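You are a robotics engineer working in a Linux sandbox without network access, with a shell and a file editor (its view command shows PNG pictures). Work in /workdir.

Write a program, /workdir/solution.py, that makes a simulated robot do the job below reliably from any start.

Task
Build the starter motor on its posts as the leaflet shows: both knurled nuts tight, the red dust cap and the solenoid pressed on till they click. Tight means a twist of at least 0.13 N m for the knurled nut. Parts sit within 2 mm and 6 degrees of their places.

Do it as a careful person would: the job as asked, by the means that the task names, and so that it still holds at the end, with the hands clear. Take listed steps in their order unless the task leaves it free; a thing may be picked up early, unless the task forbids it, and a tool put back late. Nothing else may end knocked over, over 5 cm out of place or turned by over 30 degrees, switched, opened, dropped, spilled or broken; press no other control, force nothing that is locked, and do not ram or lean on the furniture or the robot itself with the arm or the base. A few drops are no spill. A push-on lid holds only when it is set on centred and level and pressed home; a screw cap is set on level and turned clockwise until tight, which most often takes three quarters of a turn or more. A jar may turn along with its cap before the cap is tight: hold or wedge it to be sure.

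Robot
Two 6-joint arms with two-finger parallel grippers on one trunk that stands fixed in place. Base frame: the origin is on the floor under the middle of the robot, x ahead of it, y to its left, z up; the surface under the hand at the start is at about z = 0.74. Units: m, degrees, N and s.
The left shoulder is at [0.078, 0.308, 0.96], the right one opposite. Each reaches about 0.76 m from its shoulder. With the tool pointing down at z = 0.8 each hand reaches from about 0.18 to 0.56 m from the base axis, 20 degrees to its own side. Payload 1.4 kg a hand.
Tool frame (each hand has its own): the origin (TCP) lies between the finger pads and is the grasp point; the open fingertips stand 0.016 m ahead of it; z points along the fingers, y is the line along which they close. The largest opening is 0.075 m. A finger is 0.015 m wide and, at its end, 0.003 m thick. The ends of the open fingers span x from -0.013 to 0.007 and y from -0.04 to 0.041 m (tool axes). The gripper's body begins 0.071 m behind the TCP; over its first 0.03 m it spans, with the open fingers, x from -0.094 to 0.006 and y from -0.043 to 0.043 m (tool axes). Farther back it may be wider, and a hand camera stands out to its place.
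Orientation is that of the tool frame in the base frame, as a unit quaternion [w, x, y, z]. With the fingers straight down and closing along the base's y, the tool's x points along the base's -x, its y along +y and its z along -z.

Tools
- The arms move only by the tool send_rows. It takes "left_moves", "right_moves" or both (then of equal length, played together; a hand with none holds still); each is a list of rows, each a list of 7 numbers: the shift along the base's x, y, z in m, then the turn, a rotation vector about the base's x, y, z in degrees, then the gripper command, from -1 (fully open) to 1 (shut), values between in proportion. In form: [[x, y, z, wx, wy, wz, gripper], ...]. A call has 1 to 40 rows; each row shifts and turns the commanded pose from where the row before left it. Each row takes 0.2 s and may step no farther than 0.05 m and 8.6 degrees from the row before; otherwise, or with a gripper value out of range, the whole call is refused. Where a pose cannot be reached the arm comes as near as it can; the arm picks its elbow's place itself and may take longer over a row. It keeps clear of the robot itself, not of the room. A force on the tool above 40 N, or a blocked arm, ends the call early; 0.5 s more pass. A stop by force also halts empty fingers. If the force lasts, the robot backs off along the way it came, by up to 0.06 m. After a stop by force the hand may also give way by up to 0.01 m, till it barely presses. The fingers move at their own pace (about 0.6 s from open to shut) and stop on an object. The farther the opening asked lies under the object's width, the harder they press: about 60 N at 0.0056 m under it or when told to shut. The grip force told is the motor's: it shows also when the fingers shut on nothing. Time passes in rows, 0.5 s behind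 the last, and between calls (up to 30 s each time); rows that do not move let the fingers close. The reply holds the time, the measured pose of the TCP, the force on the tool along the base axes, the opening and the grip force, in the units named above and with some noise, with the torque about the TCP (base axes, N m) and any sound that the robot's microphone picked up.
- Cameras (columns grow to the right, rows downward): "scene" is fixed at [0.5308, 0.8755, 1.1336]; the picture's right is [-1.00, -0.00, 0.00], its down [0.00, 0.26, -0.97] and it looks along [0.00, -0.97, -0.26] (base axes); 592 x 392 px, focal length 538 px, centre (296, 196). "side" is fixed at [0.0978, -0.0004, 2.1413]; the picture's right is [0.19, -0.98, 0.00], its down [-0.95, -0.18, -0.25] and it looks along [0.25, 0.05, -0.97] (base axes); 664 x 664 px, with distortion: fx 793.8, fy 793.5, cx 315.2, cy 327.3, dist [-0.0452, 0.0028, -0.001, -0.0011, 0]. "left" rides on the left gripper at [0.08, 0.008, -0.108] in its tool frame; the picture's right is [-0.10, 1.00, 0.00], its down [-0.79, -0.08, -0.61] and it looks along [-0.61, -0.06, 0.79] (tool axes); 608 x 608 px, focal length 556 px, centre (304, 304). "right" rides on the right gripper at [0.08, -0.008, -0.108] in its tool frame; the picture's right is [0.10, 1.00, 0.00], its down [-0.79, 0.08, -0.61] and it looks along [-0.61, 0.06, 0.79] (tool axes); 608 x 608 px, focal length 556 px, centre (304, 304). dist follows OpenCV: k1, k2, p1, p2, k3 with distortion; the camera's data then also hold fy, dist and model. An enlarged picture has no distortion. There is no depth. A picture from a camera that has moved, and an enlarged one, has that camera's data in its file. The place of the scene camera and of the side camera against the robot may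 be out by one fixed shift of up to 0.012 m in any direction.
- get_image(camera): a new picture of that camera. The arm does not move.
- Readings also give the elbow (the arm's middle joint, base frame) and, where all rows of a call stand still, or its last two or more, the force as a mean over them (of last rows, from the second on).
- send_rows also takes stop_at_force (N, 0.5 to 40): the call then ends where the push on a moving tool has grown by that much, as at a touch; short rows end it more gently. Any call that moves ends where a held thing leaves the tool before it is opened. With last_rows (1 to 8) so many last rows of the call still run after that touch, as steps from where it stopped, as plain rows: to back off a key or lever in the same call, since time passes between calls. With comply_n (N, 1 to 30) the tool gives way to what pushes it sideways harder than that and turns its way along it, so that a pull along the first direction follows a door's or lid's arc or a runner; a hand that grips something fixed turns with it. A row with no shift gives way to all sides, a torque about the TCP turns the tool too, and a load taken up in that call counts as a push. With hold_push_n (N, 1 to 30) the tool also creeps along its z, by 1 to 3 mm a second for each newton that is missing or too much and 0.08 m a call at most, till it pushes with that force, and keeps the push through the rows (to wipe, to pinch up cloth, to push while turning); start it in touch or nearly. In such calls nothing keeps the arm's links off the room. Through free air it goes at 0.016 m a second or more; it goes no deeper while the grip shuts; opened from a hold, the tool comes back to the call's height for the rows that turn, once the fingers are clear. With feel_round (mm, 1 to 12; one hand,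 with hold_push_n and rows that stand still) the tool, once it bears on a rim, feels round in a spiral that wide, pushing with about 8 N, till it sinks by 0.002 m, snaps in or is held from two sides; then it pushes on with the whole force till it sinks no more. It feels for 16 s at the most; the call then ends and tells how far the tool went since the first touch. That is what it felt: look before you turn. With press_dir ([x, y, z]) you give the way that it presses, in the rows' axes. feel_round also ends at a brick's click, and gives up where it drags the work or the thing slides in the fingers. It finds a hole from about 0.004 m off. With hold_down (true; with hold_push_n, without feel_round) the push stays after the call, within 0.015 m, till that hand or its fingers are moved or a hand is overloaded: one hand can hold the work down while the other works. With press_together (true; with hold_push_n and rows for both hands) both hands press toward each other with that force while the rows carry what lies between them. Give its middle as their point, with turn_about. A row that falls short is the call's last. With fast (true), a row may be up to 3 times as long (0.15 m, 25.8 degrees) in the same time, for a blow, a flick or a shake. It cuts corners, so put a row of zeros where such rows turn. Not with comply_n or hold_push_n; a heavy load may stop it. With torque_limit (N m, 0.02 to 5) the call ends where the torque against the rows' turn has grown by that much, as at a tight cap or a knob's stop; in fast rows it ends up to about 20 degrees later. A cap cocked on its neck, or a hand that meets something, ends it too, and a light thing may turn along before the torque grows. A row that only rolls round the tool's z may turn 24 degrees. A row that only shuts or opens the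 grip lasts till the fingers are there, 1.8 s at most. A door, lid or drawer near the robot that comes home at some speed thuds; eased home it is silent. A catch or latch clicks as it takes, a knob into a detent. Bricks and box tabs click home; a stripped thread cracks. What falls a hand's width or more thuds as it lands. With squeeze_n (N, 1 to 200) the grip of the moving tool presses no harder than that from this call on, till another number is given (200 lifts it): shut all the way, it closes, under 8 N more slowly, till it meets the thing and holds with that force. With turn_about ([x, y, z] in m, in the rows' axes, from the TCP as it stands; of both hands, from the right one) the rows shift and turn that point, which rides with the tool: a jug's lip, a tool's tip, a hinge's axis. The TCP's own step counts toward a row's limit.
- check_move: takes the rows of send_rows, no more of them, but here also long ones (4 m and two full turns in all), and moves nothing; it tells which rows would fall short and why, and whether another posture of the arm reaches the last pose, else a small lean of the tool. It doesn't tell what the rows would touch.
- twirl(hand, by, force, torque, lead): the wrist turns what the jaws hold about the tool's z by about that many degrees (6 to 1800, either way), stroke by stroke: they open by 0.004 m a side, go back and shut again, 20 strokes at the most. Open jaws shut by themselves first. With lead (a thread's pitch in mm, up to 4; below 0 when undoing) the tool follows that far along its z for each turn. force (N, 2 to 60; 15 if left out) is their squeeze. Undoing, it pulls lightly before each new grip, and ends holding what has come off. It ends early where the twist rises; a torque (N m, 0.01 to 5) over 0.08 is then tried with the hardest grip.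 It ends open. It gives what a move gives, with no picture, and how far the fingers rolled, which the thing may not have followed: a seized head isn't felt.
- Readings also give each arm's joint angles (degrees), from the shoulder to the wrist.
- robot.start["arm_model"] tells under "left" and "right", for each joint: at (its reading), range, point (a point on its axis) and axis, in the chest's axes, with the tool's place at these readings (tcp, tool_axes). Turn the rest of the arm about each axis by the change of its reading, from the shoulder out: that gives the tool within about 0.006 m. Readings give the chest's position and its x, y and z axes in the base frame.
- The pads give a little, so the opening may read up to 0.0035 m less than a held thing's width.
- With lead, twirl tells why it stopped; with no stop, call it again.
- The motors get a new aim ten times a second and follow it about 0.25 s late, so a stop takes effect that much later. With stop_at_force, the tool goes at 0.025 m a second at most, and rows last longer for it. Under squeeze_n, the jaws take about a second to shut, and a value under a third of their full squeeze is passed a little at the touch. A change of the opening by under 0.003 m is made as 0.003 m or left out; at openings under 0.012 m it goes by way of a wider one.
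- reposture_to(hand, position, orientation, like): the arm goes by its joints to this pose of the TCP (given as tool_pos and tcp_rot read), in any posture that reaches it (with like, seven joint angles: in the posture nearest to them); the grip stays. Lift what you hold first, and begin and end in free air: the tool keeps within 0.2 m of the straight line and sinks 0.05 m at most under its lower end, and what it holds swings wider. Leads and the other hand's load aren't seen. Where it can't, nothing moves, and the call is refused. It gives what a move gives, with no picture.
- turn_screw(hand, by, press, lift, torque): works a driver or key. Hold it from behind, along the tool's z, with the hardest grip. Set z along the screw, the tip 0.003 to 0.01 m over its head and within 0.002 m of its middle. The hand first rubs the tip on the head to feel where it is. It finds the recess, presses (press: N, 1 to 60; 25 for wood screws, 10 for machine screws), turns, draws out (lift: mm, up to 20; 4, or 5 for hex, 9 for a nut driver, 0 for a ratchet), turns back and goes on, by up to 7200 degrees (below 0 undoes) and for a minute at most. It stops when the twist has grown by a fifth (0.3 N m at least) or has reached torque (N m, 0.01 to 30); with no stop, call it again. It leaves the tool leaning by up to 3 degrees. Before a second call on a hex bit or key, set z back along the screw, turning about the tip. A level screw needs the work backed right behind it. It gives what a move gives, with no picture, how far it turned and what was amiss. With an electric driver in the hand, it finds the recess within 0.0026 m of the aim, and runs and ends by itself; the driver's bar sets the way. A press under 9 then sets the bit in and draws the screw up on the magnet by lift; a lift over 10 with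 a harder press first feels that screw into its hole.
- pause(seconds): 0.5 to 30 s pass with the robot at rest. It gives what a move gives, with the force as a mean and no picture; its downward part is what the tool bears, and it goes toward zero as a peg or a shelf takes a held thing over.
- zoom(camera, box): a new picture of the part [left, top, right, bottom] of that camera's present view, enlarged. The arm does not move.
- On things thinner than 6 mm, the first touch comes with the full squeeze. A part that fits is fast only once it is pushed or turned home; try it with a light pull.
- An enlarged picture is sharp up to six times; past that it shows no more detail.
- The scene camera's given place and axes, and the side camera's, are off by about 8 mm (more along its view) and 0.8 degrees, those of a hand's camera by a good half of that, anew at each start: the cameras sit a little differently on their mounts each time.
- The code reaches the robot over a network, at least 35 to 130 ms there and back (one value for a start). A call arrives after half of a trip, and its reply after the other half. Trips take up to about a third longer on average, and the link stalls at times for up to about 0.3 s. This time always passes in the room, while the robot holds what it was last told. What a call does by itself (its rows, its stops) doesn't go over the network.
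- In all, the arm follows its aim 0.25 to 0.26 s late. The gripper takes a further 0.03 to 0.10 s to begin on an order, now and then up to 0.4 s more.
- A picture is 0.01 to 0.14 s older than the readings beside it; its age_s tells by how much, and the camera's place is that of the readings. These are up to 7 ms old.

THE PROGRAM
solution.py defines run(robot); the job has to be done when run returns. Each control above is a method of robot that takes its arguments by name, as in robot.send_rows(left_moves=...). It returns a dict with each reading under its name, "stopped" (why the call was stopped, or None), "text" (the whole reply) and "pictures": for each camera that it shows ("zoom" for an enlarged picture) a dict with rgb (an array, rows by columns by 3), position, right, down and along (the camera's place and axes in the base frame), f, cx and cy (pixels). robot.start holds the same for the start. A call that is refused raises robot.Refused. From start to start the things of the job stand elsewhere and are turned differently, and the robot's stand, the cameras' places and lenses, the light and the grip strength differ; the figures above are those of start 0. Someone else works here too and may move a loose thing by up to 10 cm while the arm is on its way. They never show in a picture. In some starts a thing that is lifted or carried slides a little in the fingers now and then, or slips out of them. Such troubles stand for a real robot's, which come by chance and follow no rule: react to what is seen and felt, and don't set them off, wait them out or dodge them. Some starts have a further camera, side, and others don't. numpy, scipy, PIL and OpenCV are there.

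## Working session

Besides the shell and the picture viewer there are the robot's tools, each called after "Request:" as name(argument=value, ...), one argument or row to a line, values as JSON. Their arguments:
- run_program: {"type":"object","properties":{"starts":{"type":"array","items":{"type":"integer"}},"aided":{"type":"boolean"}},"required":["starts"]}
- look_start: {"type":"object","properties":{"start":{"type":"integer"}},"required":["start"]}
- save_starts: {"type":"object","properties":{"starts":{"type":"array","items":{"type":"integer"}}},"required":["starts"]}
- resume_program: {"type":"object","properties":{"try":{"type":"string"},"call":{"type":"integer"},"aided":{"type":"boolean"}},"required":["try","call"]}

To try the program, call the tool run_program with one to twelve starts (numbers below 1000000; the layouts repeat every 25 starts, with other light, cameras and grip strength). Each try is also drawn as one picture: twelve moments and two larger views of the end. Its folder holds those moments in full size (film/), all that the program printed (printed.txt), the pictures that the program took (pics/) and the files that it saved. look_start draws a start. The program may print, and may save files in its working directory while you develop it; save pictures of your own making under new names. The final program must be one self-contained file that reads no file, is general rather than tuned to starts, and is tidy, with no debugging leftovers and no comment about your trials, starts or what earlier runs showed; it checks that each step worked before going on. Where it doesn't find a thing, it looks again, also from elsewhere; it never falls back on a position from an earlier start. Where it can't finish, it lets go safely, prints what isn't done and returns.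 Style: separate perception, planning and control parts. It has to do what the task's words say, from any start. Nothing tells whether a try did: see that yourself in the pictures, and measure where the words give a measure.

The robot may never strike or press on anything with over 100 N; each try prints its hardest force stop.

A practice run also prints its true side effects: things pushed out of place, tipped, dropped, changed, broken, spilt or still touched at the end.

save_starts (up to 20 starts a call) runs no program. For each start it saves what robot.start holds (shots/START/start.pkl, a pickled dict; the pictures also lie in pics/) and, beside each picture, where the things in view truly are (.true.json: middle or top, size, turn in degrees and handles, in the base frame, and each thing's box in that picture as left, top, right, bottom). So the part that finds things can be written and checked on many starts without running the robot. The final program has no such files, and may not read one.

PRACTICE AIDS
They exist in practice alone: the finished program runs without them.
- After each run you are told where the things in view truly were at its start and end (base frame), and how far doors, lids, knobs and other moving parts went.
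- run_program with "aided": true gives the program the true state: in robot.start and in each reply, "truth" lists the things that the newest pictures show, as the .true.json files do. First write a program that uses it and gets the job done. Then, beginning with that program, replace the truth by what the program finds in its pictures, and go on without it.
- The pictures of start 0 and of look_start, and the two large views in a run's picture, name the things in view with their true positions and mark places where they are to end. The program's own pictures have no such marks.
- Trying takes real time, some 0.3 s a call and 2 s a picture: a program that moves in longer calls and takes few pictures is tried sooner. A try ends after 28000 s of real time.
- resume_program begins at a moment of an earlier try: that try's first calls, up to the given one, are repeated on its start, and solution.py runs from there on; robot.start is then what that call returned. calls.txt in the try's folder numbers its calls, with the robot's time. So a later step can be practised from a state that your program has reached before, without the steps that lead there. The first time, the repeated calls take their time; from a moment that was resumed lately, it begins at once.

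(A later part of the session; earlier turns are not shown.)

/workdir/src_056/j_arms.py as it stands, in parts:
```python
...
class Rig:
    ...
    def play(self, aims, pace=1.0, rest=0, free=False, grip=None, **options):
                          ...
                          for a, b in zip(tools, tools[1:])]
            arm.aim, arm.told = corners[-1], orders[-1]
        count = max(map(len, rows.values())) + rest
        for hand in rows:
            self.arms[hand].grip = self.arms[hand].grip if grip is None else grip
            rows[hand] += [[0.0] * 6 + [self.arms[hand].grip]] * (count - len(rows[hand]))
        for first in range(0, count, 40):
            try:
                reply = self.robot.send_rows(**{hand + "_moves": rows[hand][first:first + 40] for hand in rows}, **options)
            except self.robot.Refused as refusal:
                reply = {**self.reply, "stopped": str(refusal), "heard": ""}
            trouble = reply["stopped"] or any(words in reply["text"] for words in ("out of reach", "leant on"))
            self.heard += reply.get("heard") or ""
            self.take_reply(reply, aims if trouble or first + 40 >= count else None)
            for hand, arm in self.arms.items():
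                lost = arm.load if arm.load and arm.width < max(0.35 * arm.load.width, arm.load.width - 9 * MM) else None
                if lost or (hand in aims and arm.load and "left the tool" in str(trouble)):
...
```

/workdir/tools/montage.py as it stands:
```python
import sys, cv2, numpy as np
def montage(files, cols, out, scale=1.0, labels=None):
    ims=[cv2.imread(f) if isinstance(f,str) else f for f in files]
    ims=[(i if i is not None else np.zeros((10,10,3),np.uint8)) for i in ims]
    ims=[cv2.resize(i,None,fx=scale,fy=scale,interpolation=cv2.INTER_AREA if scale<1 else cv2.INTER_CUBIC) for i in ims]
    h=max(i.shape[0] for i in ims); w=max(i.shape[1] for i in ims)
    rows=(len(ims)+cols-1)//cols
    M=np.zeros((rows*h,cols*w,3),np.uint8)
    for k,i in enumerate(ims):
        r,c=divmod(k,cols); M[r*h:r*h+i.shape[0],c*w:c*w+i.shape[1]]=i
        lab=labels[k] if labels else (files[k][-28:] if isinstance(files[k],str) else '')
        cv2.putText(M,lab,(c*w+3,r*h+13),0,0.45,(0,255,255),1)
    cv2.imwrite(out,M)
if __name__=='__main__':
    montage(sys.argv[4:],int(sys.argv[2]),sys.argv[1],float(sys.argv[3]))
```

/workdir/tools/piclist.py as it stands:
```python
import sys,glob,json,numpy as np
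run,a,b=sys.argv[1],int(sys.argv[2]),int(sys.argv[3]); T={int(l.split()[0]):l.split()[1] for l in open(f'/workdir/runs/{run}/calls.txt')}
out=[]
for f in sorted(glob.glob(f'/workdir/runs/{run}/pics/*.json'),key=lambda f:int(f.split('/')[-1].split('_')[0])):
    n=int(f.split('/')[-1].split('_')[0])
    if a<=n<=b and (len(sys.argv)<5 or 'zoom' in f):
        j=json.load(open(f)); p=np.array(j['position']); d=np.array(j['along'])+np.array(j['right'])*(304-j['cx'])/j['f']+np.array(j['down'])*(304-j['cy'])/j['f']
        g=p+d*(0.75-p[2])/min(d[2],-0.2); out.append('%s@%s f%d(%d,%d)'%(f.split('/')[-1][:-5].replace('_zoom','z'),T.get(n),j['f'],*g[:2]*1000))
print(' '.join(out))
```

```bash
cd /workdir && P=runs/057_start115/pics; python3 tools/montage.py scratch/m.jpg 4 0.55 $(for n in 356 383 393 399 428 433 468 532 537 559 596 598 602 615 632 646; do echo $P/${n}_zoom.png; done)
```

```text
(no output)
```

View /workdir/scratch/m.jpg

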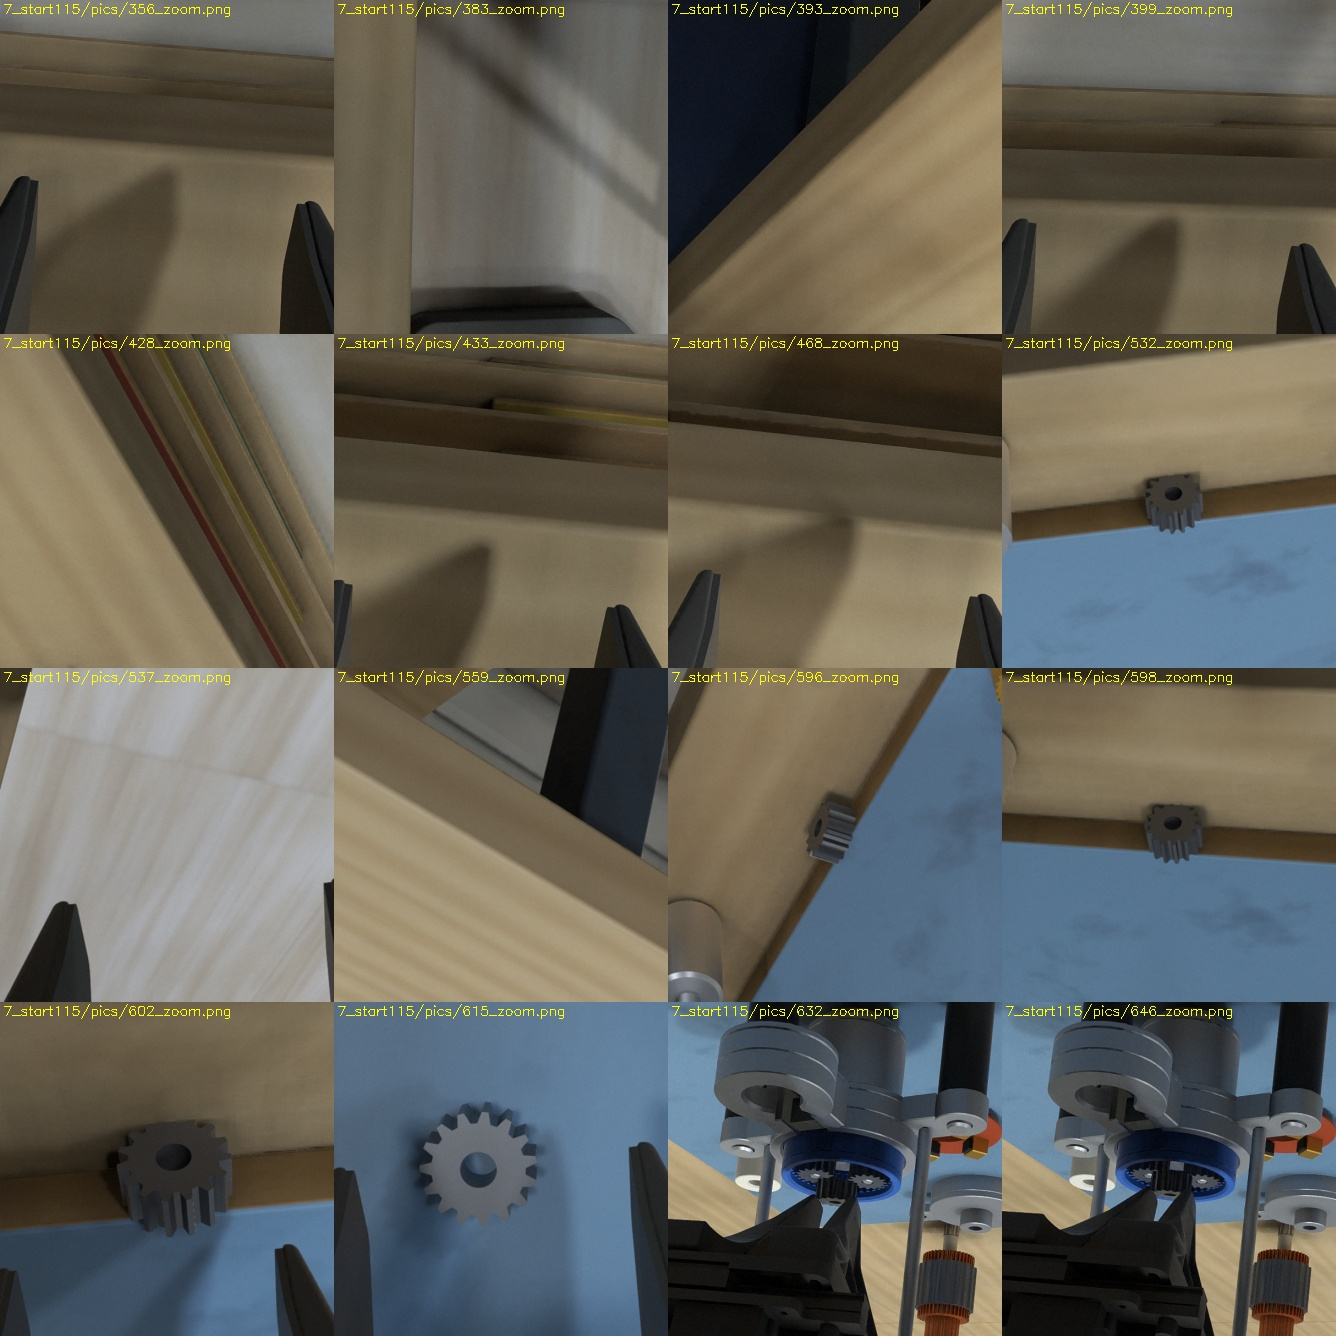

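```bash
cd /workdir && python3 tools/piclist.py 057_start115 640 900 | fold -w 230; sed -n '490,540p' runs/057_start115/calls.txt | tr '\n' ';' | sed 's/send_rows/r/g'; cat src/m_mover.py
```

```text
641_left@985.0 f556(444,42) 642z@988.5 f1826(547,252) 643_left@988.6 f556(444,42) 644z@993.5 f1826(547,252) 645_left@993.5 f556(444,42) 646z@1004.2 f1825(547,252) 647_left@None f556(444,43) 648z@None f1825(547,252) 649_left@None f
556(444,43) 650z@None f1825(547,252) 651_left@None f556(444,43) 652z@None f1825(547,252) 653_left@None f556(444,43) 654z@None f1825(547,251) 655_left@None f556(444,42) 656z@None f1825(547,251) 657_left@None f556(444,42) 658z@None 
f1825(547,251) 659_left@None f556(444,43) 660z@None f1825(547,251) 661_left@None f556(444,43) 662z@None f1825(547,251) 663_left@None f556(444,43) 664z@None f1825(547,251) 665_left@None f556(444,43) 666z@None f1825(546,251) 667_lef
t@None f556(444,43) 668z@None f1825(546,251) 669_left@None f556(444,43) 670z@None f1825(546,251) 680_left@None f556(475,-106) 681z@None f1609(500,20) 683_left@None f556(442,-3) 685_left@None f556(373,81) 687_left@None f556(615,51)
 689z@None f2225(471,81) 691z@None f2225(478,77) 694z@None f2225(486,45) 696z@None f2225(475,43)
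490 780.1 s r;491 780.2 s zoom;492 781.3 s r;493 782.9 s r;494 786.5 s r;495 787.8 s r;496 791.5 s r;497 791.5 s get_image;498 791.6 s zoom;499 795.0 s r;500 795.1 s get_image;501 797.0 s r;502 797.1 s get_image;503 801.1 s r;504 801.1 s get_image;505 805.1 s r;506 805.1 s get_image;507 807.9 s r;508 808.0 s get_image;509 813.4 s r;510 813.4 s get_image;511 817.5 s r;512 817.5 s zoom;513 819.9 s r;514 820.0 s zoom;515 822.5 s r;516 822.5 s get_image;517 825.3 s r;518 825.4 s get_image;519 827.4 s r;520 827.4 s get_image;521 831.3 s r;522 831.4 s get_image;523 837.8 s r;524 837.8 s get_image;525 840.2 s r;526 840.2 s get_image;527 843.2 s r;528 843.3 s get_image;529 845.7 s r;530 845.8 s get_image;531 848.0 s r;532 851.4 s r;533 851.4 s get_image;534 853.9 s r;535 853.9 s get_image;536 856.1 s r;537 856.1 s get_image;538 858.8 s r;539 858.8 s get_image;540 862.4 s r;from l_survey import *


class Mover:
    """Takes the arms through free air."""

    def __init__(self, rig, calibration, world):
        self.rig, self.calibration, self.world = rig, calibration, world

    def traveller(self, hand, opening=None, sweep=()):
        """sweep lists poses that the other hand is going to take."""
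        arm, rival = self.rig.arms[hand], other(hand)
        balls = [arm_balls(rival, q) for q in [self.rig.joints(rival), *(solve_joints(rival, sweep)[0] if len(sweep) else ())]]
        return Traveller(self.world, hand, arm.width if opening is None else opening, arm.load and arm.load.body,
                         tuple(map(np.concatenate, zip(*balls))))

    def set_opening(self, hand, opening):
        """Opens or shuts an empty hand, after lifting it to where there is room for that."""
        rig = self.rig
        if abs(rig.arms[hand].width - opening) > 2 * MM:
            traveller, here = self.traveller(hand), rig.joints(hand)
            widths = sorted((rig.arms[hand].width, opening))
            for joints in [here] + [traveller.lifted(here, up) for up in (0.03, 0.06, 0.1, 0.15)]:
                if traveller.obstacles.clearance(arm_chain(hand, joints)[0][None], *widths)[0] > 7 * MM:
                    break
            if joints is not here:
                self.go(hand, joints)
            rig.set_opening(hand, opening)

    def rise(self, hand):
        """Lifts a hand well above the table, and parks it."""
        traveller, here = self.traveller(hand), self.rig.joints(hand)
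        up = self.world.board_top + 0.16 - self.rig.tool(hand)[2, 3]
        if up > 0.02:
            above = traveller.lifted(here, up)
            if traveller.room(arm_chain(hand, above)[0][None])[0] > 12 * MM:
                self.go(hand, above)
        self.park(hand)

    def park(self, hand):
        """Takes a hand out to its side, as far as the table reaches."""
        tool = pose(leaning_tool(10 * SIDE[hand], 10), (0.3, 0.42 * SIDE[hand], 1.04))
        tool = shifted(tool, EY * SIDE[hand] * min(wall_gap(self.world, tool[None])[0] - 0.035, 0))
        if gap(self.rig.tool(hand), tool)[0] > 0.03:
            self.go(hand, solve_joints(hand, tool)[0][0], make_room=False)

    def park_both(self):
        """Takes both hands up and out to their sides, whichever of them can go first."""
        with contextlib.suppress(NoWay):
            self.rise(HANDS[0])
        for hand in HANDS[::-1]:
            self.rise(hand)

    def go(self, hand, joints, opening=None, make_room=True):
        """Takes an arm to some joint angles, parking the other if that is in the way."""
        if opening is not None:
            self.set_opening(hand, opening)
        traveller = self.traveller(hand)
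        crowded = make_room and traveller.arm_gap(joints) < ARM_MARGIN + 30 * MM
        path = None if crowded else traveller.path(self.rig.joints(hand), joints)
        if path is None and make_room:
            self.park(other(hand))
            path = self.traveller(hand).path(self.rig.joints(hand), joints)
        if path is None:
            raise NoWay("there is no clear way")
        self.rig.travel({hand: path[0]}, path[1] * (0.6 if self.rig.arms[hand].load else 1))

    def go_to(self, hand, tool, opening=None):
        joints, margin = solve_joints(hand, tool)
        if margin[0] < -3:
            raise Stuck("a pose is out of reach")
        self.go(hand, np.clip(joints[0], JOINT_LOW + 3, JOINT_HIGH - 3), opening)

    def make_room(self, hand, sweep):
        """Parks the other arm if it is near any of some poses that a hand is going to take."""
        traveller = self.traveller(hand)
        if min(map(traveller.arm_gap, solve_joints(hand, sweep)[0])) < ARM_MARGIN + 10 * MM:
            self.park(other(hand))

    def look_from(self, hand, points, distances, preference, occluders=(), sweep=()):
        """Takes a hand's camera to where it sees some points. Tells whether there is such a place."""
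        choices = looking_tools(self.calibration.mount(hand), distances)
        joints = best_viewpoint(self.traveller(hand, FULL_OPENING, sweep), choices, points, occluders, preference,
                                self.rig.joints(hand))
        if joints is None:
            return False
        self.go(hand, joints, FULL_OPENING, make_room=False)
        return True

    def watch(self, hand, points, tool, sweep):
        """Brings the other hand's camera to where it sees some points from the side while a hand works at them."""
        own = unit(points.mean(0) - apply(tool, self.calibration.mount(hand)[:3, 3]))

        def preference(lines):
            length = np.linalg.norm(lines, axis=1)
            return 1.5 * (lines @ own / length) ** 2 + 1.5 * np.abs(lines[:, 2] / length + 0.55) + 4 * length

        occluders = gripper_bodies(tool, self.rig.arms[hand].width) + [(CAMERA_BODY, tool)] + self.world.motor()
        try:
            if self.look_from(other(hand), points, (0.22, 0.26, 0.31, 0.37, 0.43, 0.5), preference, occluders, sweep):
                return [hand, other(hand)]
        except Stuck:
            self.back_out(other(hand))
        self.make_room(hand, sweep)
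        return [hand]

    def back_out(self, hand):
        """Takes a hand back into free air after something has gone wrong."""
        rig, arm = self.rig, self.rig.arms[hand]
        arm.push, points, arm.exit = 0.0, arm.exit, []
        if not points and self.traveller(hand).room(rig.tool(hand)[None])[0] < 6 * MM:
            points = [rig.tool(hand)[:3, 3] + EZ * 0.04]
        for point in points:
            try:
                rig.go_straight(hand, pose(rig.tool(hand)[:3, :3], point), 0.008, rest=1)
            except Lost:
                raise
            except Stuck:
                continue
```

```bash
cd /workdir && sed -n 1,262p src/o_insertion.py
```

```text
from n_handling import *


class Insertion(Placing):
    """Takes a held part down onto its seat, watched by both hands' cameras.

    Heights are those of the part's foot, in mm above the board. It is let go at last, which may be raised up to highest."""

    def __init__(self, job, transfer):
        super().__init__(job, transfer)
        self.step = self.site.step
        self.gate = self.step.gates[0]
        self.last, self.highest = self.step.seat[2] + self.give.lift / MM, self.step.seat[2] + self.step.slide
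        self.watchers, self.steady, self.base_turns = [self.hand], False, [0]
        self.least_opening = self.give.opening

    @property
    def seat(self):
        """The seat, right under the middle of the tight spot that is next."""
        drift = self.world.drift(self.step, self.gate.height + self.gate.lead)
        return shifted(self.world.bench @ seat_pose(self.step), drift * self.gate.on_base)

    def tool_at(self, height):
        return raised(self.tool_for(self.world.leaning(self.step, self.seat)), EZ * (height - self.step.seat[2]) * MM)

    def offset(self, lead=0):
        """Where a point on the part's axis is: its miss across, and the height of the foot."""
        point = apply(inv(self.seat) @ self.tool @ self.load.T, EZ * lead * MM) / MM
        return point + EZ * (self.step.seat[2] - lead)

    @property
    def height(self):
        return self.offset()[2]

    def point(self, height):
        return self.seat[:3, 3] + EZ * (height - self.step.seat[2]) * MM

    def look(self, height):
        """Measures the part against the motor."""
        views, load = self.sight.motor_views(self.watchers, self.point(height)), self.load
        fit = self.sight.measure_load(self.hand, views, self.steady)
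        if self.step.base:
            self.sight.measure_built(self.world.built_part(self.step.base), views, self.base_turns)
        note("load", views, [(load.kind.shape, fit.seen_at), (self.world.motor_shape(), [self.world.bench] * 2)], fit=fit,
             anchors=np.array([v.anchor_score for v in views]), moved=motion_between(self.tool @ load.T, fit.T, fit.T[:3, 3]))
        if not any(view.anchored for view in views):
            raise Stuck("the motor can't be made out")
        if fit.score > 0.4:
            load.T, load.score, self.steady = inv(self.tool) @ fit.T, fit.score, True
        elif fit.count > 20:
            raise Stuck(f"the {load.kind.name} can't be made out in the hand")

    def has_room(self):
        """Whether the hand has room on the way down, with the part lying in it as it does."""
        tools = np.array([self.tool_at(height) for height in np.linspace(self.gate.height + 3, self.last, 5)])
        width = self.load.width
        room = self.site.others.clearance(tools, width, np.r_[[width] * 4, self.least_opening], enough=MM)
        return room.min() > -1.2 * MM and solve_joints(self.hand, tools)[1].min() > 1.5

    def check_way(self):
        """Makes sure that the hand has room, by letting the part go sooner if need be."""
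        while not self.has_room():
            if self.last >= self.highest:
                raise BadGrip(f"the {self.load.kind.name} has shifted in the hand")
            self.last = min(self.last + 3, self.highest)

    def align(self, above, aside):
        """Brings the part to a height over the next tight spot, so placed that the shoulder alone will swing it in."""
        height, lead, play, _ = self.gate
        rig, hand, dropped = self.rig, self.hand, self.last > height + 1
        if self.height > above + 10:
            rig.go_straight(hand, self.tool_at(above + 5), 0.008, rest=2, free=True)
        across = max((0.45 if dropped else 0.55) * play, 0.35)
        tolerances = across, across, min(above - height - 1, 1.6), 2.0, 2.0, 1.5 if self.step.kind.period else 10
        for attempt in range(4 if dropped else 3):
            self.look(height + lead)
            self.check_way()
            sink = jacobian(hand, rig.joints(hand), self.point(height + lead))[:3, 1]
            goal = raised(self.tool_at(above), (sink / sink[2] * [1, 1, 0] * (above - height) * (not dropped) + aside) * MM)
            point = apply(self.load.T, EZ * lead * MM)
            note("miss", miss=rig.miss(hand, goal, point, tolerances) * in_metres(tolerances), foot=self.offset(lead))
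            if rig.is_within(hand, goal, point, np.multiply(tolerances, 1.25 + 0.15 * attempt)):
                break
            rig.settle(hand, goal, point, tolerances, 7 if dropped else 5)

    def swing_down(self, depth, strain=0.7):
        """Lowers the part with the shoulder alone, until it is at a depth or bears on something."""
        rig, arm = self.rig, self.arm
        for _ in range(5):
            sink = jacobian(self.hand, rig.joints(self.hand), self.point(self.height))[2, 1]
            if self.height < depth + 1 or (arm.way[1] > 0 and arm.strain[1] > strain):
                break
            rig.step_joints(self.hand, SHOULDER_JOINT * min(self.height - depth, 6) * MM / -sink, rest=1)
            note("swing", foot=self.offset(), strain=arm.strain)
        return self.height < depth + 1.4

    def wiggle(self, push, radius):
        """Bears down lightly and circles about the seat's axis."""
        self.arm.push, centre = push, self.tool_at(self.height)
        circle = [raised(centre, heading(a) * radius * MM * min(a / 270, 1, (900 - a) / 180)) for a in range(45, 901, 45)]
        self.rig.follow(self.hand, circle, rest=1)
        self.arm.push = 0.0
        note("wiggle", foot=self.offset(), strain=self.arm.strain)

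    def enter(self, gate, depth):
        """Takes the part through a tight spot, feeling round for it where it does not go in at once."""
        self.gate = gate
        above = max(np.clip(self.height, gate.height + 2, gate.height + 3), self.last)
        for attempt, aside in enumerate((0 * EX, 0 * EX, EY, -EY, -EX, EX)):
            self.align(above, aside * gate.play)
            if self.last > gate.height + 1 or self.goes_in(depth, attempt):
                return
            self.rig.go_straight(self.hand, self.tool_at(above + 1), 0.004, rest=1)
            self.steady = False
        raise Stuck(f"the {self.load.kind.name} does not go in")

    def goes_in(self, depth, attempt):
        if not self.swing_down(depth):
            self.wiggle(min(1.5 + attempt, 4), min(2 + 0.7 * attempt, 4))
        return self.height < depth + 1.4

    def lower(self):
        """Lets the part down where it is guided."""
        if self.last >= self.step.gates[-1].height - 2.5:
            return
        enough = self.last + (2.5 if self.last > self.step.seat[2] else 1.0)
        if self.height > enough + 3:
            self.rig.go_straight(self.hand, self.tool_at(self.last), 0.005, rest=1)
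            note("down", foot=self.offset(), strain=self.arm.strain)
        for push in (1.5, 3):
            if self.height > enough and not self.swing_down(enough - 1.5):
                self.wiggle(push, 1.5)
        if self.height > self.highest + 3.5:
            raise Stuck(f"the {self.load.kind.name} does not go down")

    def approach(self):
        hand, kind, first = self.hand, self.step.kind, self.gate.height
        hover, lowest = self.tool_at(first + 12), self.tool_at(self.last)
        sweep = np.array([raised(hover, self.give.carry), hover, lowest, raised(lowest, self.give.way)])
        self.mover.go_to(hand, sweep[0])
        self.mover.make_room(hand, sweep[:2])
        if np.linalg.norm(self.give.carry) > 0.03:
            self.sight.anchor(self.sight.picture(hand, self.point(first + 30), 0.12))
            self.rig.settle(hand, sweep[0], EZ * 12 * MM, (1.5, 1.5, 4, 1.2, 1.2, 2.5), 3)
        self.arm.exit = [tool[:3, 3] for tool in sweep[1::-1]]
        self.rig.go_straight(hand, hover, 0.012, rest=2, free=True)
        points = [heading(a) * kind.shape.girth + EZ * z for a in range(0, 360, 45) for z in (0.003, kind.height / 2)]
        self.watchers = self.mover.watch(hand, self.point(first + 3) + np.array(points), self.tool_at(first + 3), sweep)

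    def descend(self):
        gates = self.step.gates
        for gate, floor in zip(gates, [gate.height + 2 for gate in gates[1:]] + [self.last]):
            if self.height > gate.height - 1 and self.last < gate.height + 4:
                self.enter(gate, max(gate.height - 3.5, floor, self.last))
        self.lower()

    def run(self):
        """Returns views of the seat after the hand has left it."""
        self.approach()
        self.descend()
        self.let_go(self.give.opening)
        self.withdraw(self.give.way)
        return self.sight.seat_views(self.watchers, self.step)


class PlanetInsertion(Insertion):
    """A planet is let go once it is seen to have caught its pin, since the ring's rim stops the fingers there."""

    def __init__(self, job, transfer):
        super().__init__(job, transfer)
        self.rim, self.pin = self.step.gates
        self.last, self.highest = self.pin.height - 2, 0
        self.least_opening, self.stalls = self.load.width, 0

    def look(self, height):
        super().look(height)
        fingertips = apply(inv(self.load.T), gripper_points(np.array([self.arm.width]))[0])[:, 2].min() / MM
        self.last = max(self.rim.height - fingertips, self.pin.height - 2.5)

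    def check_way(self):
        if self.last > self.pin.height - 0.7 or self.stalls > 3:
            raise BadGrip("the planet gear lies too deep in the hand")
        super().check_way()

    def has_caught(self):
        self.steady = False
        self.look(self.pin.height)
        x, y, height = self.offset()
        tilt = angle_between((self.tool @ self.load.T)[:3, 2], self.world.leaning(self.step, self.seat)[:3, 2])
        note("caught?", foot=self.offset(), tilt=tilt, last=self.last)
        centred = self.steady and self.load.score > 0.5 and math.hypot(x, y) < 1.0
        caught = centred and height < self.pin.height - 0.7 and tilt < 7
        self.stalls += centred and not caught
        return caught

    def turn_carrier(self):
        """Cranks the carrier round to its place by the pin that the planet has caught. Tells whether it still has it."""
        for _ in range(5 * (self.world.count_built(PLANET) < 2)):
            error = self.world.carrier_turn
            if abs(error) < 3:
                break
            by = np.clip(-error, -15, 15)
            arm = self.seat[:3, 3] - self.world.bench[:3, 3]
            goal = raised(self.tool_at(self.last + 0.3), turn(EZ, by + 1.5 * np.sign(by)) @ arm - arm)
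            self.rig.settle(self.hand, goal, self.load.T[:3, 3], (0.5, 0.5, 0.7, 3, 3, 10))
            self.base_turns = np.linspace(0, 1.2 * by, 5)
            caught, self.base_turns = self.has_caught(), [0]
            note("crank", before=error, after=self.world.carrier_turn)
            if not caught:
                return False
        return True

    def descend(self):
        for attempt in range(16):
            self.gate = self.rim if self.height > self.rim.height - 0.5 else self.pin
            above = self.gate.height + 2.5
            if self.height < above - 1.3:
                self.rig.go_straight(self.hand, raised(self.tool, EZ * (above - self.height) * MM), 0.004, rest=1)
            self.align(above, heading(137 * attempt) * 0.35 * (attempt > 3))
            self.swing_down(self.pin.height + 2 if self.gate is self.rim else self.last - 1, strain=0.45)
            if self.height < self.pin.height + 0.2 and self.has_caught() and self.turn_carrier():
                return
        raise Stuck("the planet gear does not catch its pin")


class PressFit(Insertion):
    """A part that is pressed on till it clicks."""

    def goes_in(self, depth, attempt):
        if not self.swing_down(depth - 2.5):
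            self.wiggle(2 + attempt / 2, 2)
        return self.height < depth - 1

    def slide_down(self):
        """Lets the part down until only its catch holds it up."""
        seat = self.step.seat[2]
        for _ in range(4):
            if self.height > seat + 4:
                self.rig.go_straight(self.hand, self.tool_at(max(min(self.height, seat + 6), self.height - 12)), 0.005, rest=1)
                note("down", foot=self.offset(), strain=self.arm.strain)
            self.swing_down(seat)
            if self.height < seat + 4:
                return
            self.wiggle(3, 1.5)

    def lower(self):
        rig, hand, arm, seat = self.rig, self.hand, self.arm, self.step.seat[2]
        rig.heard = ""
        self.slide_down()
        for push in range(3, 37, 3):
            before = self.offset()
            if "snap" in rig.heard:
                break
            if push == 9:
                rig.play({hand: [arm.aim]}, squeeze_n=max(self.load.kind.squeeze, 40))
            arm.push = push
            rig.play({hand: [arm.aim]}, pace=0.2, rest=1)
            note("press", push=push, foot=self.offset(), strain=arm.strain, F=rig.reply[hand + "_wrist_force"], heard=rig.heard)
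            if np.linalg.norm(self.offset() - before) > 9 or math.hypot(*self.offset()[:2]) > 4 + 0.2 * push:
                break
        arm.push = 0.0
        rig.play({hand: [arm.aim]}, pace=0.3, rest=1)
```

```bash
cd /workdir && P=runs/057_start115/pics; python3 - <<'E'
import cv2,numpy as np
P='/workdir/runs/057_start115/pics/'
ims=[]
for n in (632,639,644,650,656,662,668,670):
    im=cv2.imread(P+'%d_zoom.png'%n)[230:430,200:400]; im=(255*(im/255.)**.6).astype(np.uint8); ims.append(cv2.resize(im,(340,340),interpolation=cv2.INTER_CUBIC))
for n in (681,689,691,694):
    im=cv2.imread(P+'%d_zoom.png'%n); im=(255*(im/255.)**.7).astype(np.uint8); ims.append(cv2.resize(im,(340,340),interpolation=cv2.INTER_AREA))
cv2.imwrite('/workdir/scratch/m.jpg',np.vstack([np.hstack(ims[k:k+4]) for k in (0,4,8)]))
E
sed -n '560,646p' runs/057_start115/calls.txt | tr '\n' ';' | sed 's/send_rows/r/g;s/ s / /g;s/get_image/im/g'
```

```text
560 904.7 r;561 906.2 r;562 907.2 r;563 908.1 r;564 909.3 r;565 912.4 r;566 912.4 zoom;567 914.0 r;568 915.3 r;569 916.2 r;570 917.4 r;571 918.5 r;572 919.5 r;573 920.5 r;574 922.4 r;575 923.4 r;576 924.3 r;577 932.1 r;578 933.6 r;579 937.1 r;580 938.5 r;581 938.5 im;582 938.6 zoom;583 940.4 r;584 941.5 r;585 942.7 r;586 943.6 r;587 944.6 r;588 944.6 im;589 944.7 zoom;590 946.0 r;591 946.1 im;592 946.2 zoom;593 946.6 im;594 946.7 zoom;595 947.1 im;596 947.1 zoom;597 947.5 im;598 947.6 zoom;599 948.1 im;600 948.1 zoom;601 948.5 im;602 948.6 zoom;603 949.0 im;604 949.1 zoom;605 949.5 im;606 949.6 zoom;607 950.0 im;608 950.1 zoom;609 950.5 im;610 950.5 zoom;611 951.0 im;612 951.0 zoom;613 951.5 im;614 951.5 zoom;615 952.0 im;616 952.1 zoom;617 952.5 im;618 952.6 zoom;619 953.0 im;620 953.1 zoom;621 954.6 r;622 956.1 r;623 960.0 r;624 961.2 r;625 962.0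 reposture_to;626 964.5 r;627 967.5 r;628 968.9 r;629 972.5 r;630 972.5 im;631 972.6 zoom;632 974.5 r;633 974.5 im;634 976.7 r;635 976.7 im;636 979.5 r;637 979.8 im;638 982.8 r;639 982.8 zoom;640 984.9 r;641 985.0 zoom;642 988.5 r;643 988.6 zoom;644 993.5 r;645 993.5 zoom;646 1004.2 r;
```

View /workdir/scratch/m.jpg

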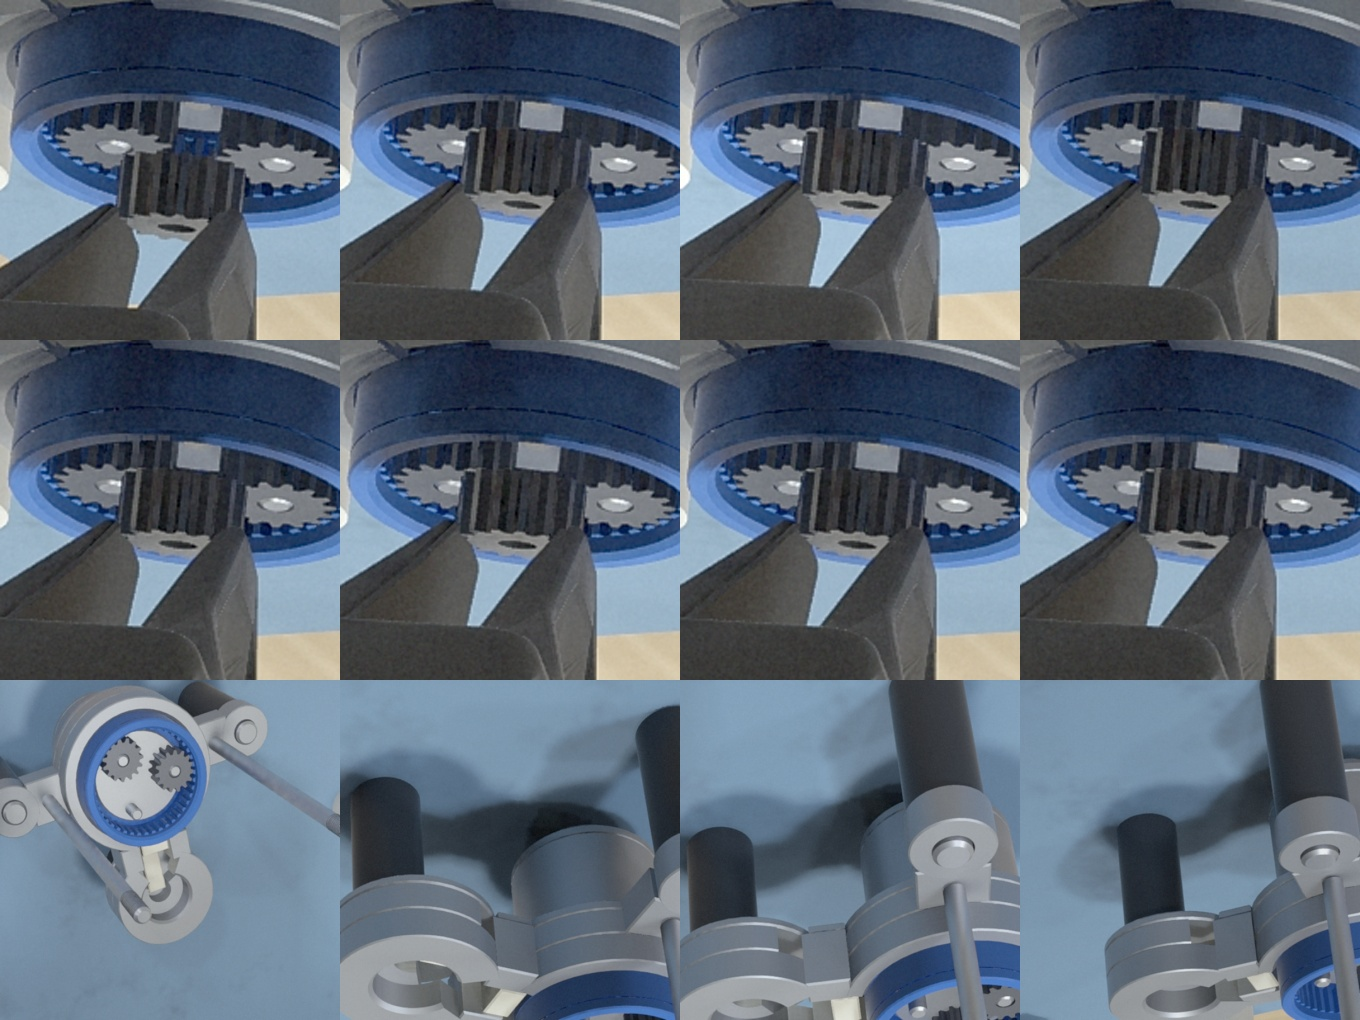

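```bash
cd /workdir && python3 tools/piclist.py 057_start113 200 1100 z | sed 's/@[0-9.None]* / /g' | fold -w 230; grep -n "Step(PLANET" -B1 -A2 src/d_parts.py;  sed -n '200,760p' runs/057_start113/calls.txt | awk '{printf "%s", ($4=="send_rows")?"r":($4=="zoom")?"z":($4=="get_image")?"i":"P"; if (NR%20==0) printf "[%s]",$1}'
```

```text
204z f1119(422,301) 207z f1119(422,301) 215z f1112(423,360) 234z f1610(486,52) 239z f1611(486,52) 246z f1586(500,40) 251z f2089(374,235) 270z f840(463,-5) 274z f835(450,215) 278z f850(600,55) 281z f840(467,283) 286z f1624(458,18) 
295z f2225(465,38) 297z f2225(463,40) 300z f2133(528,139) 315z f1320(435,352) 321z f1321(435,352) 324z f1323(435,332) 327z f1323(435,332) 330z f877(456,118) 331z f1322(435,332) 335z f2077(306,139) 358z f1310(569,289) 361z f1312(57
0,289) 364z f1313(570,289) 366z f1313(570,289) 368z f1313(569,289) 370z f1313(569,289) 372z f1313(569,288) 374z f1313(569,288) 376z f1313(569,288) 378z f1313(569,288) 380z f1313(568,288) 382z f1313(568,288) 384z f1313(568,288) 386
z f1313(568,288) 397z f2069(353,345) 411z f1324(469,345) 415z f1324(468,345) 418z f1323(469,345) 424z f1324(469,347) 432z f1324(470,348) 434z f1324(470,347) 436z f1324(470,347) 438z f1324(470,347) 440z f1324(470,347) 442z f1324(46
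9,347) 449z f1324(470,347) 451z f1324(470,346) 453z f1324(470,346) 455z f1324(470,346) 457z f1324(470,346) 459z f1324(470,346) 461z f1324(469,346) 463z f1324(469,346) 465z f1324(469,346) 472z f1325(471,349) 474z f1325(471,349) 483
z f1325(474,354) 487z f1325(474,354) 491z f1328(470,335) 497z f1329(470,336) 501z f1330(470,336) 504z f1329(471,336) 509z f1329(470,335) 511z f1329(471,335) 514z f1329(470,335) 516z f1329(470,335) 520z f1329(470,336) 523z f1329(47
1,336) 526z f1329(471,336) 530z f1329(471,336) 534z f1329(471,336) 537z f1329(471,336) 540z f1329(471,336) 542z f1329(471,336) 549z f1328(471,336) 556z f1328(471,336) 564z f1329(471,336) 567z f1329(472,337) 571z f1329(472,336) 575
z f1330(472,336) 578z f1329(471,336) 582z f1329(471,336) 587z f1329(472,336) 590z f1328(472,336) 594z f1328(472,336) 597z f1328(472,336) 599z f1328(472,336) 610z f2102(354,350) 631z f1314(521,320) 637z f1312(522,320) 640z f1315(51
2,304) 647z f1312(512,303) 651z f1311(512,303) 654z f1310(512,302) 657z f1310(512,302) 664z f1310(512,302) 669z f1309(512,303) 673z f1309(512,303) 679z f1308(512,303) 686z f1307(512,302) 689z f1306(511,302) 704z f2099(335,342) 726
z f1329(472,350) 729z f1329(472,349) 734z f1332(467,331) 737z f1332(467,331) 744z f1332(468,331) 748z f1330(468,333) 751z f1331(469,334) 754z f1331(469,334) 756z f1331(469,334) 759z f1331(469,334) 761z f1331(469,334) 763z f1331(46
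9,334) 765z f1331(469,334) 767z f1331(469,334) 769z f1331(468,334) 771z f1331(468,333) 773z f1331(468,333) 775z f1331(468,333) 777z f1331(468,334) 779z f1331(468,334) 781z f1331(468,334) 789z f1311(519,314) 795z f1311(519,314) 799
z f1314(510,298) 803z f1315(510,298) 806z f1315(510,298) 811z f1315(510,298) 815z f1316(510,298) 818z f1316(510,299) 822z f1316(510,299) 827z f1316(510,299) 832z f1317(511,299) 843z f2105(354,349) 863z f1315(523,319) 867z f1316(52
3,319) 871z f1320(514,303) 874z f1320(514,302) 879z f1320(513,301) 882z f1320(513,301) 885z f1320(512,300) 888z f1321(512,301) 895z f1321(513,301) 899z f1320(512,301) 907z f1615(459,18) 915z f850(461,57) 919z f863(406,183) 922z f8
45(415,-76) 925z f853(359,184) 930z f1611(458,19) 944z f2225(432,70) 946z f2225(442,61) 951z f1618(459,19) 965z f2225(438,60) 967z f2225(430,72) 972z f1606(459,19) 986z f2225(450,42) 988z f2225(442,34) 992z f1619(459,19) 1001z f84
8(468,-10) 1004z f864(410,175) 1007z f846(442,-16) 1010z f849(407,181) 1014z f1609(459,18)
156-         Step(CARRIER, (0, 0, 3, 0), [Gate(58, 0, 2.2)], 36),
157:         *[Step(PLANET, (*heading(a)[:2] * PIN_CIRCLE, 62, 0), [Gate(74, 0, 1.5, True), Gate(70, 0, 0.9, True)], 10, CARRIER,
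158-                (-45, -10), 7) for a in THIRDS],
159-         Step(COVER, (0, 0, 71, 0), [Gate(74, 0, 1.8)], 0),
rrizrrrizrrrrrizrrrz[219]rrrrrrrrrrrrrPrrrzrr[239]rzrrzrrzrrrizriririr[259]zrzrrzrrrrrrrrrrrriz[279]rrrizrizrizrrzzrrrzr[299]rrrrrrrrrrrrrrrrrriz[319]rizriziziziziziziziz[339]izizizizrrrrrrrrrzrr[359]rrrrrrrrrrizrrizrizr[379]rrrizrrrrriziziziziz[399]izrrrrrizizizizizizi[419]zizizrrrrrizizrrrrrr[439]izrrizrrizrrrrizrriz[459]rizrrrizizrizizrrizr[479]izrizrrizrrizrizrizi[499]zrrrrizrrrrrizrrrrrr[519]izrizrrizrrizrizrriz[539]rrrizrizrrizrizizrrr[559]rrrrrrzrrrrrrrrrrrrr[579]rrirrrizrrrizrizrrrr[599]rizrrizrizrizrrrrriz[619]rrrizrrizrrrrizrrrrr[639]izrizrrrrrrrrrrrrrzr[659]rrrrrrrrrrrrrrrrrriz[679]rizrrrizrizrrrrrizrr[699]izrizrizizrizizizizi[719]zizizizizizizizrrrrr[739]rizrrrizrrizrrizrizr[759]r
```

```bash
cd /workdir && sed -n 225,337p src/l_survey.py; grep -n "CREDIT" src/*.py | head -4; grep -n "def doubt" -A12 src/g_world.py; grep -n "def trunk_gap" -B3 -A16 src/*.py
```

```text
    if len(others) > 3:
        others.sort(key=lambda T: -support(kind, fit_pose(kind.shape, T, views, prior, occluders, 0.3, most=250), views, occluders))
    fits = [fit_pose(kind.shape, T, views, prior, occluders, 1.5) for T in [given, *others[:3]]]
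    return max(fits, key=lambda fit: support(kind, fit, views, occluders) * (1.03 if fit is fits[0] else 1))


def painted(kind, fit, views, occluders):
    shares = [paint_share(kind, T, [view], occluders) for view, T in zip(views, fit.seen_at)]
    return np.average(shares, weights=fit.counts + 1e-6)


def support(kind, fit, views, occluders):
    """How much speaks for one fit of a part against others. Parts seldom lie upside down."""
    return (fit.score - 0.25) * math.sqrt(fit.count) * painted(kind, fit, views, occluders) * (1 - 0.06 * (fit.T[2, 2] < -0.7))


def credit_for(kind, fit, views, occluders):
    """How well both the edges and the colours of some views bear out a part at a fitted pose."""
    return fit.score * min(painted(kind, fit, views, occluders) / 0.7, 1) * min(fit.count / 60, 1)


def grounded(world, kind, T):
    """A fitted pose made level and set on the ground, where it is nearly so."""
    middle, axis = apply(T, kind.shape.middle), T[:3, 2]
    tilt = min((0, kind.lying_tilt, 180), key=lambda tilt: abs(tilt - angle_between(axis, EZ)))
    if abs(tilt - angle_between(axis, EZ)) < 3 + 0.04 / kind.shape.radius:
        T = turned_about(T, aligning(axis, turn(EZ, yaw_of(axis)) @ turn(EY, tilt)[:, 2]), middle)
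    drop = middle[2] - np.maximum(*rest_heights(world, kind.shape, T[:3, :3], middle[None, :2]))[0]
    return shifted(T, -EZ * drop * (abs(drop) < 4 * MM))


def pierces_leaflet(world, shape, T):
    foot, _, _, head = LEAFLET.solids[0].top
    x, y, z = (apply(inv(world.leaflet) @ T, shape.skin) - foot * [1, 0, 1]).T
    return ((x - z * head[0] / head[2] > 5 * MM) & (np.abs(y) < abs(foot[1]) - 5 * MM)).any()


def shows_paints(kind, poses, views, occluders):
    return any(least_paint_share(kind, T, views, occluders) > 0.15 for T in poses)


def candidates(world, kind, count, views, masks, area, breadth):
    """The likeliest things of a kind that some views show in an area, each with its credit as its score.

    A breadth of 2 tries many more places and ways of lying than one of 1."""
    evidence = Evidence(kind, views, masks, area, world.board_top - BOARD_THICKNESS)
    shape, occluders, prior, places, things = kind.shape, world.bodies(), stiffness((4, 4, 1), (6, 6, 15)), [], []
    for ways in likely_places(world, kind, evidence, 4 * (count + 5 * breadth), breadth):
        poses = [way_poses(shape, R, middles)[merits.argmax()] for R, middles, merits in ways[:4]]
        near = best_views(shape, poses[0], views, masks)
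        if near and (breadth > 1 or shows_paints(kind, poses, near, occluders)):
            merit, starts = likeliest_ways(shape, ways, near, occluders)
            if shows_paints(kind, poses + starts, near, occluders):
                places.append((merit, starts, near))
        if len(places) == count + 5 * breadth:
            break
    for _, starts, near in sorted(places, key=lambda place: -place[0])[:count + 2 * breadth]:
        if sum(thing.score > 0.62 for thing in things) < count + (kind in TIERS[-1]):
            fit = max((fit_pose(shape, T, near, prior, occluders, 2.5, most=200) for T in starts),
                      key=lambda fit: support(kind, fit, near, occluders))
            if credit_for(kind, fit, near, occluders) > 0.7 * LEAST_CREDIT and not pierces_leaflet(world, shape, fit.T):
                fit = refined(kind, fit.T, near, occluders, prior)
                things.append(Thing(kind, grounded(world, kind, fit.T), credit_for(kind, fit, near, occluders)))
            note("candidate", kind=kind.name, credit=round(credit_for(kind, fit, near, occluders), 2), at=apply(fit.T, kind.shape.middle) / MM, fit=fit)
    return things


def is_certain(thing, sure, views, world):
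    """Whether a part that has been found needs no closer look."""
    if thing.kind is FRAME:
        occluders = world.bodies(without=thing)
        if not label_turn(fit_pose(FRAME.shape, thing.T, views, stiffness(1, 1), occluders, 1.0), views, occluders)[2]:
            return False
    return thing.score > sure + 0.15 * (thing.T[2, 2] < -0.5 and not thing.kind.flips)


def displaced_things(world, views, area):
    """The loose parts of an area that some views show not to be in their places any more."""
    masks, things = [open_map(view, world.motor()) for view in views], []
    for thing in world.loose:
        kind, occluders = thing.kind, world.bodies(without=thing)
        near = best_views(kind.shape, thing.T, views, masks)
        if near and (area[0] < thing.middle[:2]).all() and (thing.middle[:2] < area[1]).all():
            fit = fit_pose(kind.shape, thing.T, near, stiffness((3, 3, 1), 3), occluders, 2.5, most=200)
            note("still there?", kind=kind.name, credit=round(credit_for(kind, fit, near, occluders), 2), fit=fit)
            if fit.count > 80 and credit_for(kind, fit, near, occluders) < 0.25:
                things.append(thing)
    return things


def overlap(a, b):
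    """The larger share of either of two bodies that lies within the other's hull."""
    return max((p[0].hull_distance(apply(inv(p[1]) @ q[1], q[0].bulk(count=50))) < 0).mean() for p, q in ((a, b), (b, a)))


def find_things(world, wanted, views, area, breadth):
    """Adds to the world those of some kinds of things that the views show in an area.

    Returns the kinds not found, and for each of them the likeliest thing that was turned down, if there is one."""
    wanted, hunches = list(wanted), {}
    for tier in TIERS:
        known = [body for body in world.bodies() if body[0] is not LEAFLET]
        masks = [open_map(view, known) for view in views] if set(tier) & set(wanted) else None
        found = [thing for kind in tier if kind in wanted
                 for thing in candidates(world, kind, wanted.count(kind), views, masks, area, breadth)]
        for thing in sorted(found, key=lambda thing: -thing.score):
            if thing.kind in wanted and all(overlap(thing.body, rival.body) < 0.25 for rival in world.loose):
                if thing.score > (CLEAR_CREDIT if world.is_doubted(thing) else LEAST_CREDIT):
                    wanted.remove(thing.kind)
                    world.loose.append(thing)
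                else:
                    hunches.setdefault(thing.kind, thing)
    return wanted, [thing for kind, thing in hunches.items() if kind in wanted]
src/l_survey.py:4:LEAST_CREDIT, CLEAR_CREDIT = 0.3, 0.52
src/l_survey.py:285:            if credit_for(kind, fit, near, occluders) > 0.7 * LEAST_CREDIT and not pierces_leaflet(world, shape, fit.T):
src/l_survey.py:332:                if thing.score > (CLEAR_CREDIT if world.is_doubted(thing) else LEAST_CREDIT):
src/p_job.py:32:            if transfer is None and not world.on_motor(thing.middle) and thing.score > CLEAR_CREDIT:
56:    def doubt(self, thing):
57-        """Forgets a loose part. It takes a clear sight to find it in the same place again."""
58-        self.loose.remove(thing)
59-        self.doubted.append(thing)
60-
61-    def is_doubted(self, thing):
62-        return any(some.kind is thing.kind and np.linalg.norm(some.middle - thing.middle) < 20 * MM for some in self.doubted)
63-
64-    def failures_near(self, hand, tools):
65-        """How often a hand has failed at a pose much like each of some poses."""
66-        count = np.zeros(len(tools))
67-        for failed in (tool for side, tool in self.failed_tools if side == hand):
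68-            alike = np.einsum("nij,ij->n", tools[:, :3, :3], failed[:3, :3]) > 2.8
src/g_world.py-264-        return (np.minimum(distances, centres[..., 2] - self.floor) - radii).min(1)
src/g_world.py-265-
src/g_world.py-266-
src/g_world.py:267:def trunk_gap(hand, tools):
src/g_world.py-268-    x, y, z = transformed(inv(ARM_STANDS[hand]) @ tools, HAND_BALLS[:, :3]).T
src/g_world.py-269-    return (box_distance(x - 0.139, np.abs(y) - 0.42, z - 0.87).T - HAND_BALLS[:, 3]).min(1)
src/g_world.py-270-
src/g_world.py-271-
src/g_world.py-272-def arm_balls(hand, q):
src/g_world.py-273-    """Centres and radii of balls that cover an arm."""
src/g_world.py-274-    tool, joints, axes = arm_chain(hand, q)
src/g_world.py-275-    links = np.vstack([np.linspace(joints[1], joints[2], 4), np.linspace(joints[2], joints[3], 5)[1:], joints[4]])
src/g_world.py-276-    links = np.vstack([links, joints[4] + SIDE[hand] * axes[4] * 0.045])
src/g_world.py-277-    return np.vstack([links, apply(tool, HAND_BALLS[:, :3])]), np.r_[np.full(len(links), 0.062), HAND_BALLS[:, 3]]
src/g_world.py-278-
src/g_world.py-279-
src/g_world.py-280-def ball_gap(a, b):
src/g_world.py-281-    return (np.linalg.norm(a[0][:, None] - b[0], axis=2) - a[1][:, None] - b[1]).min()
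```

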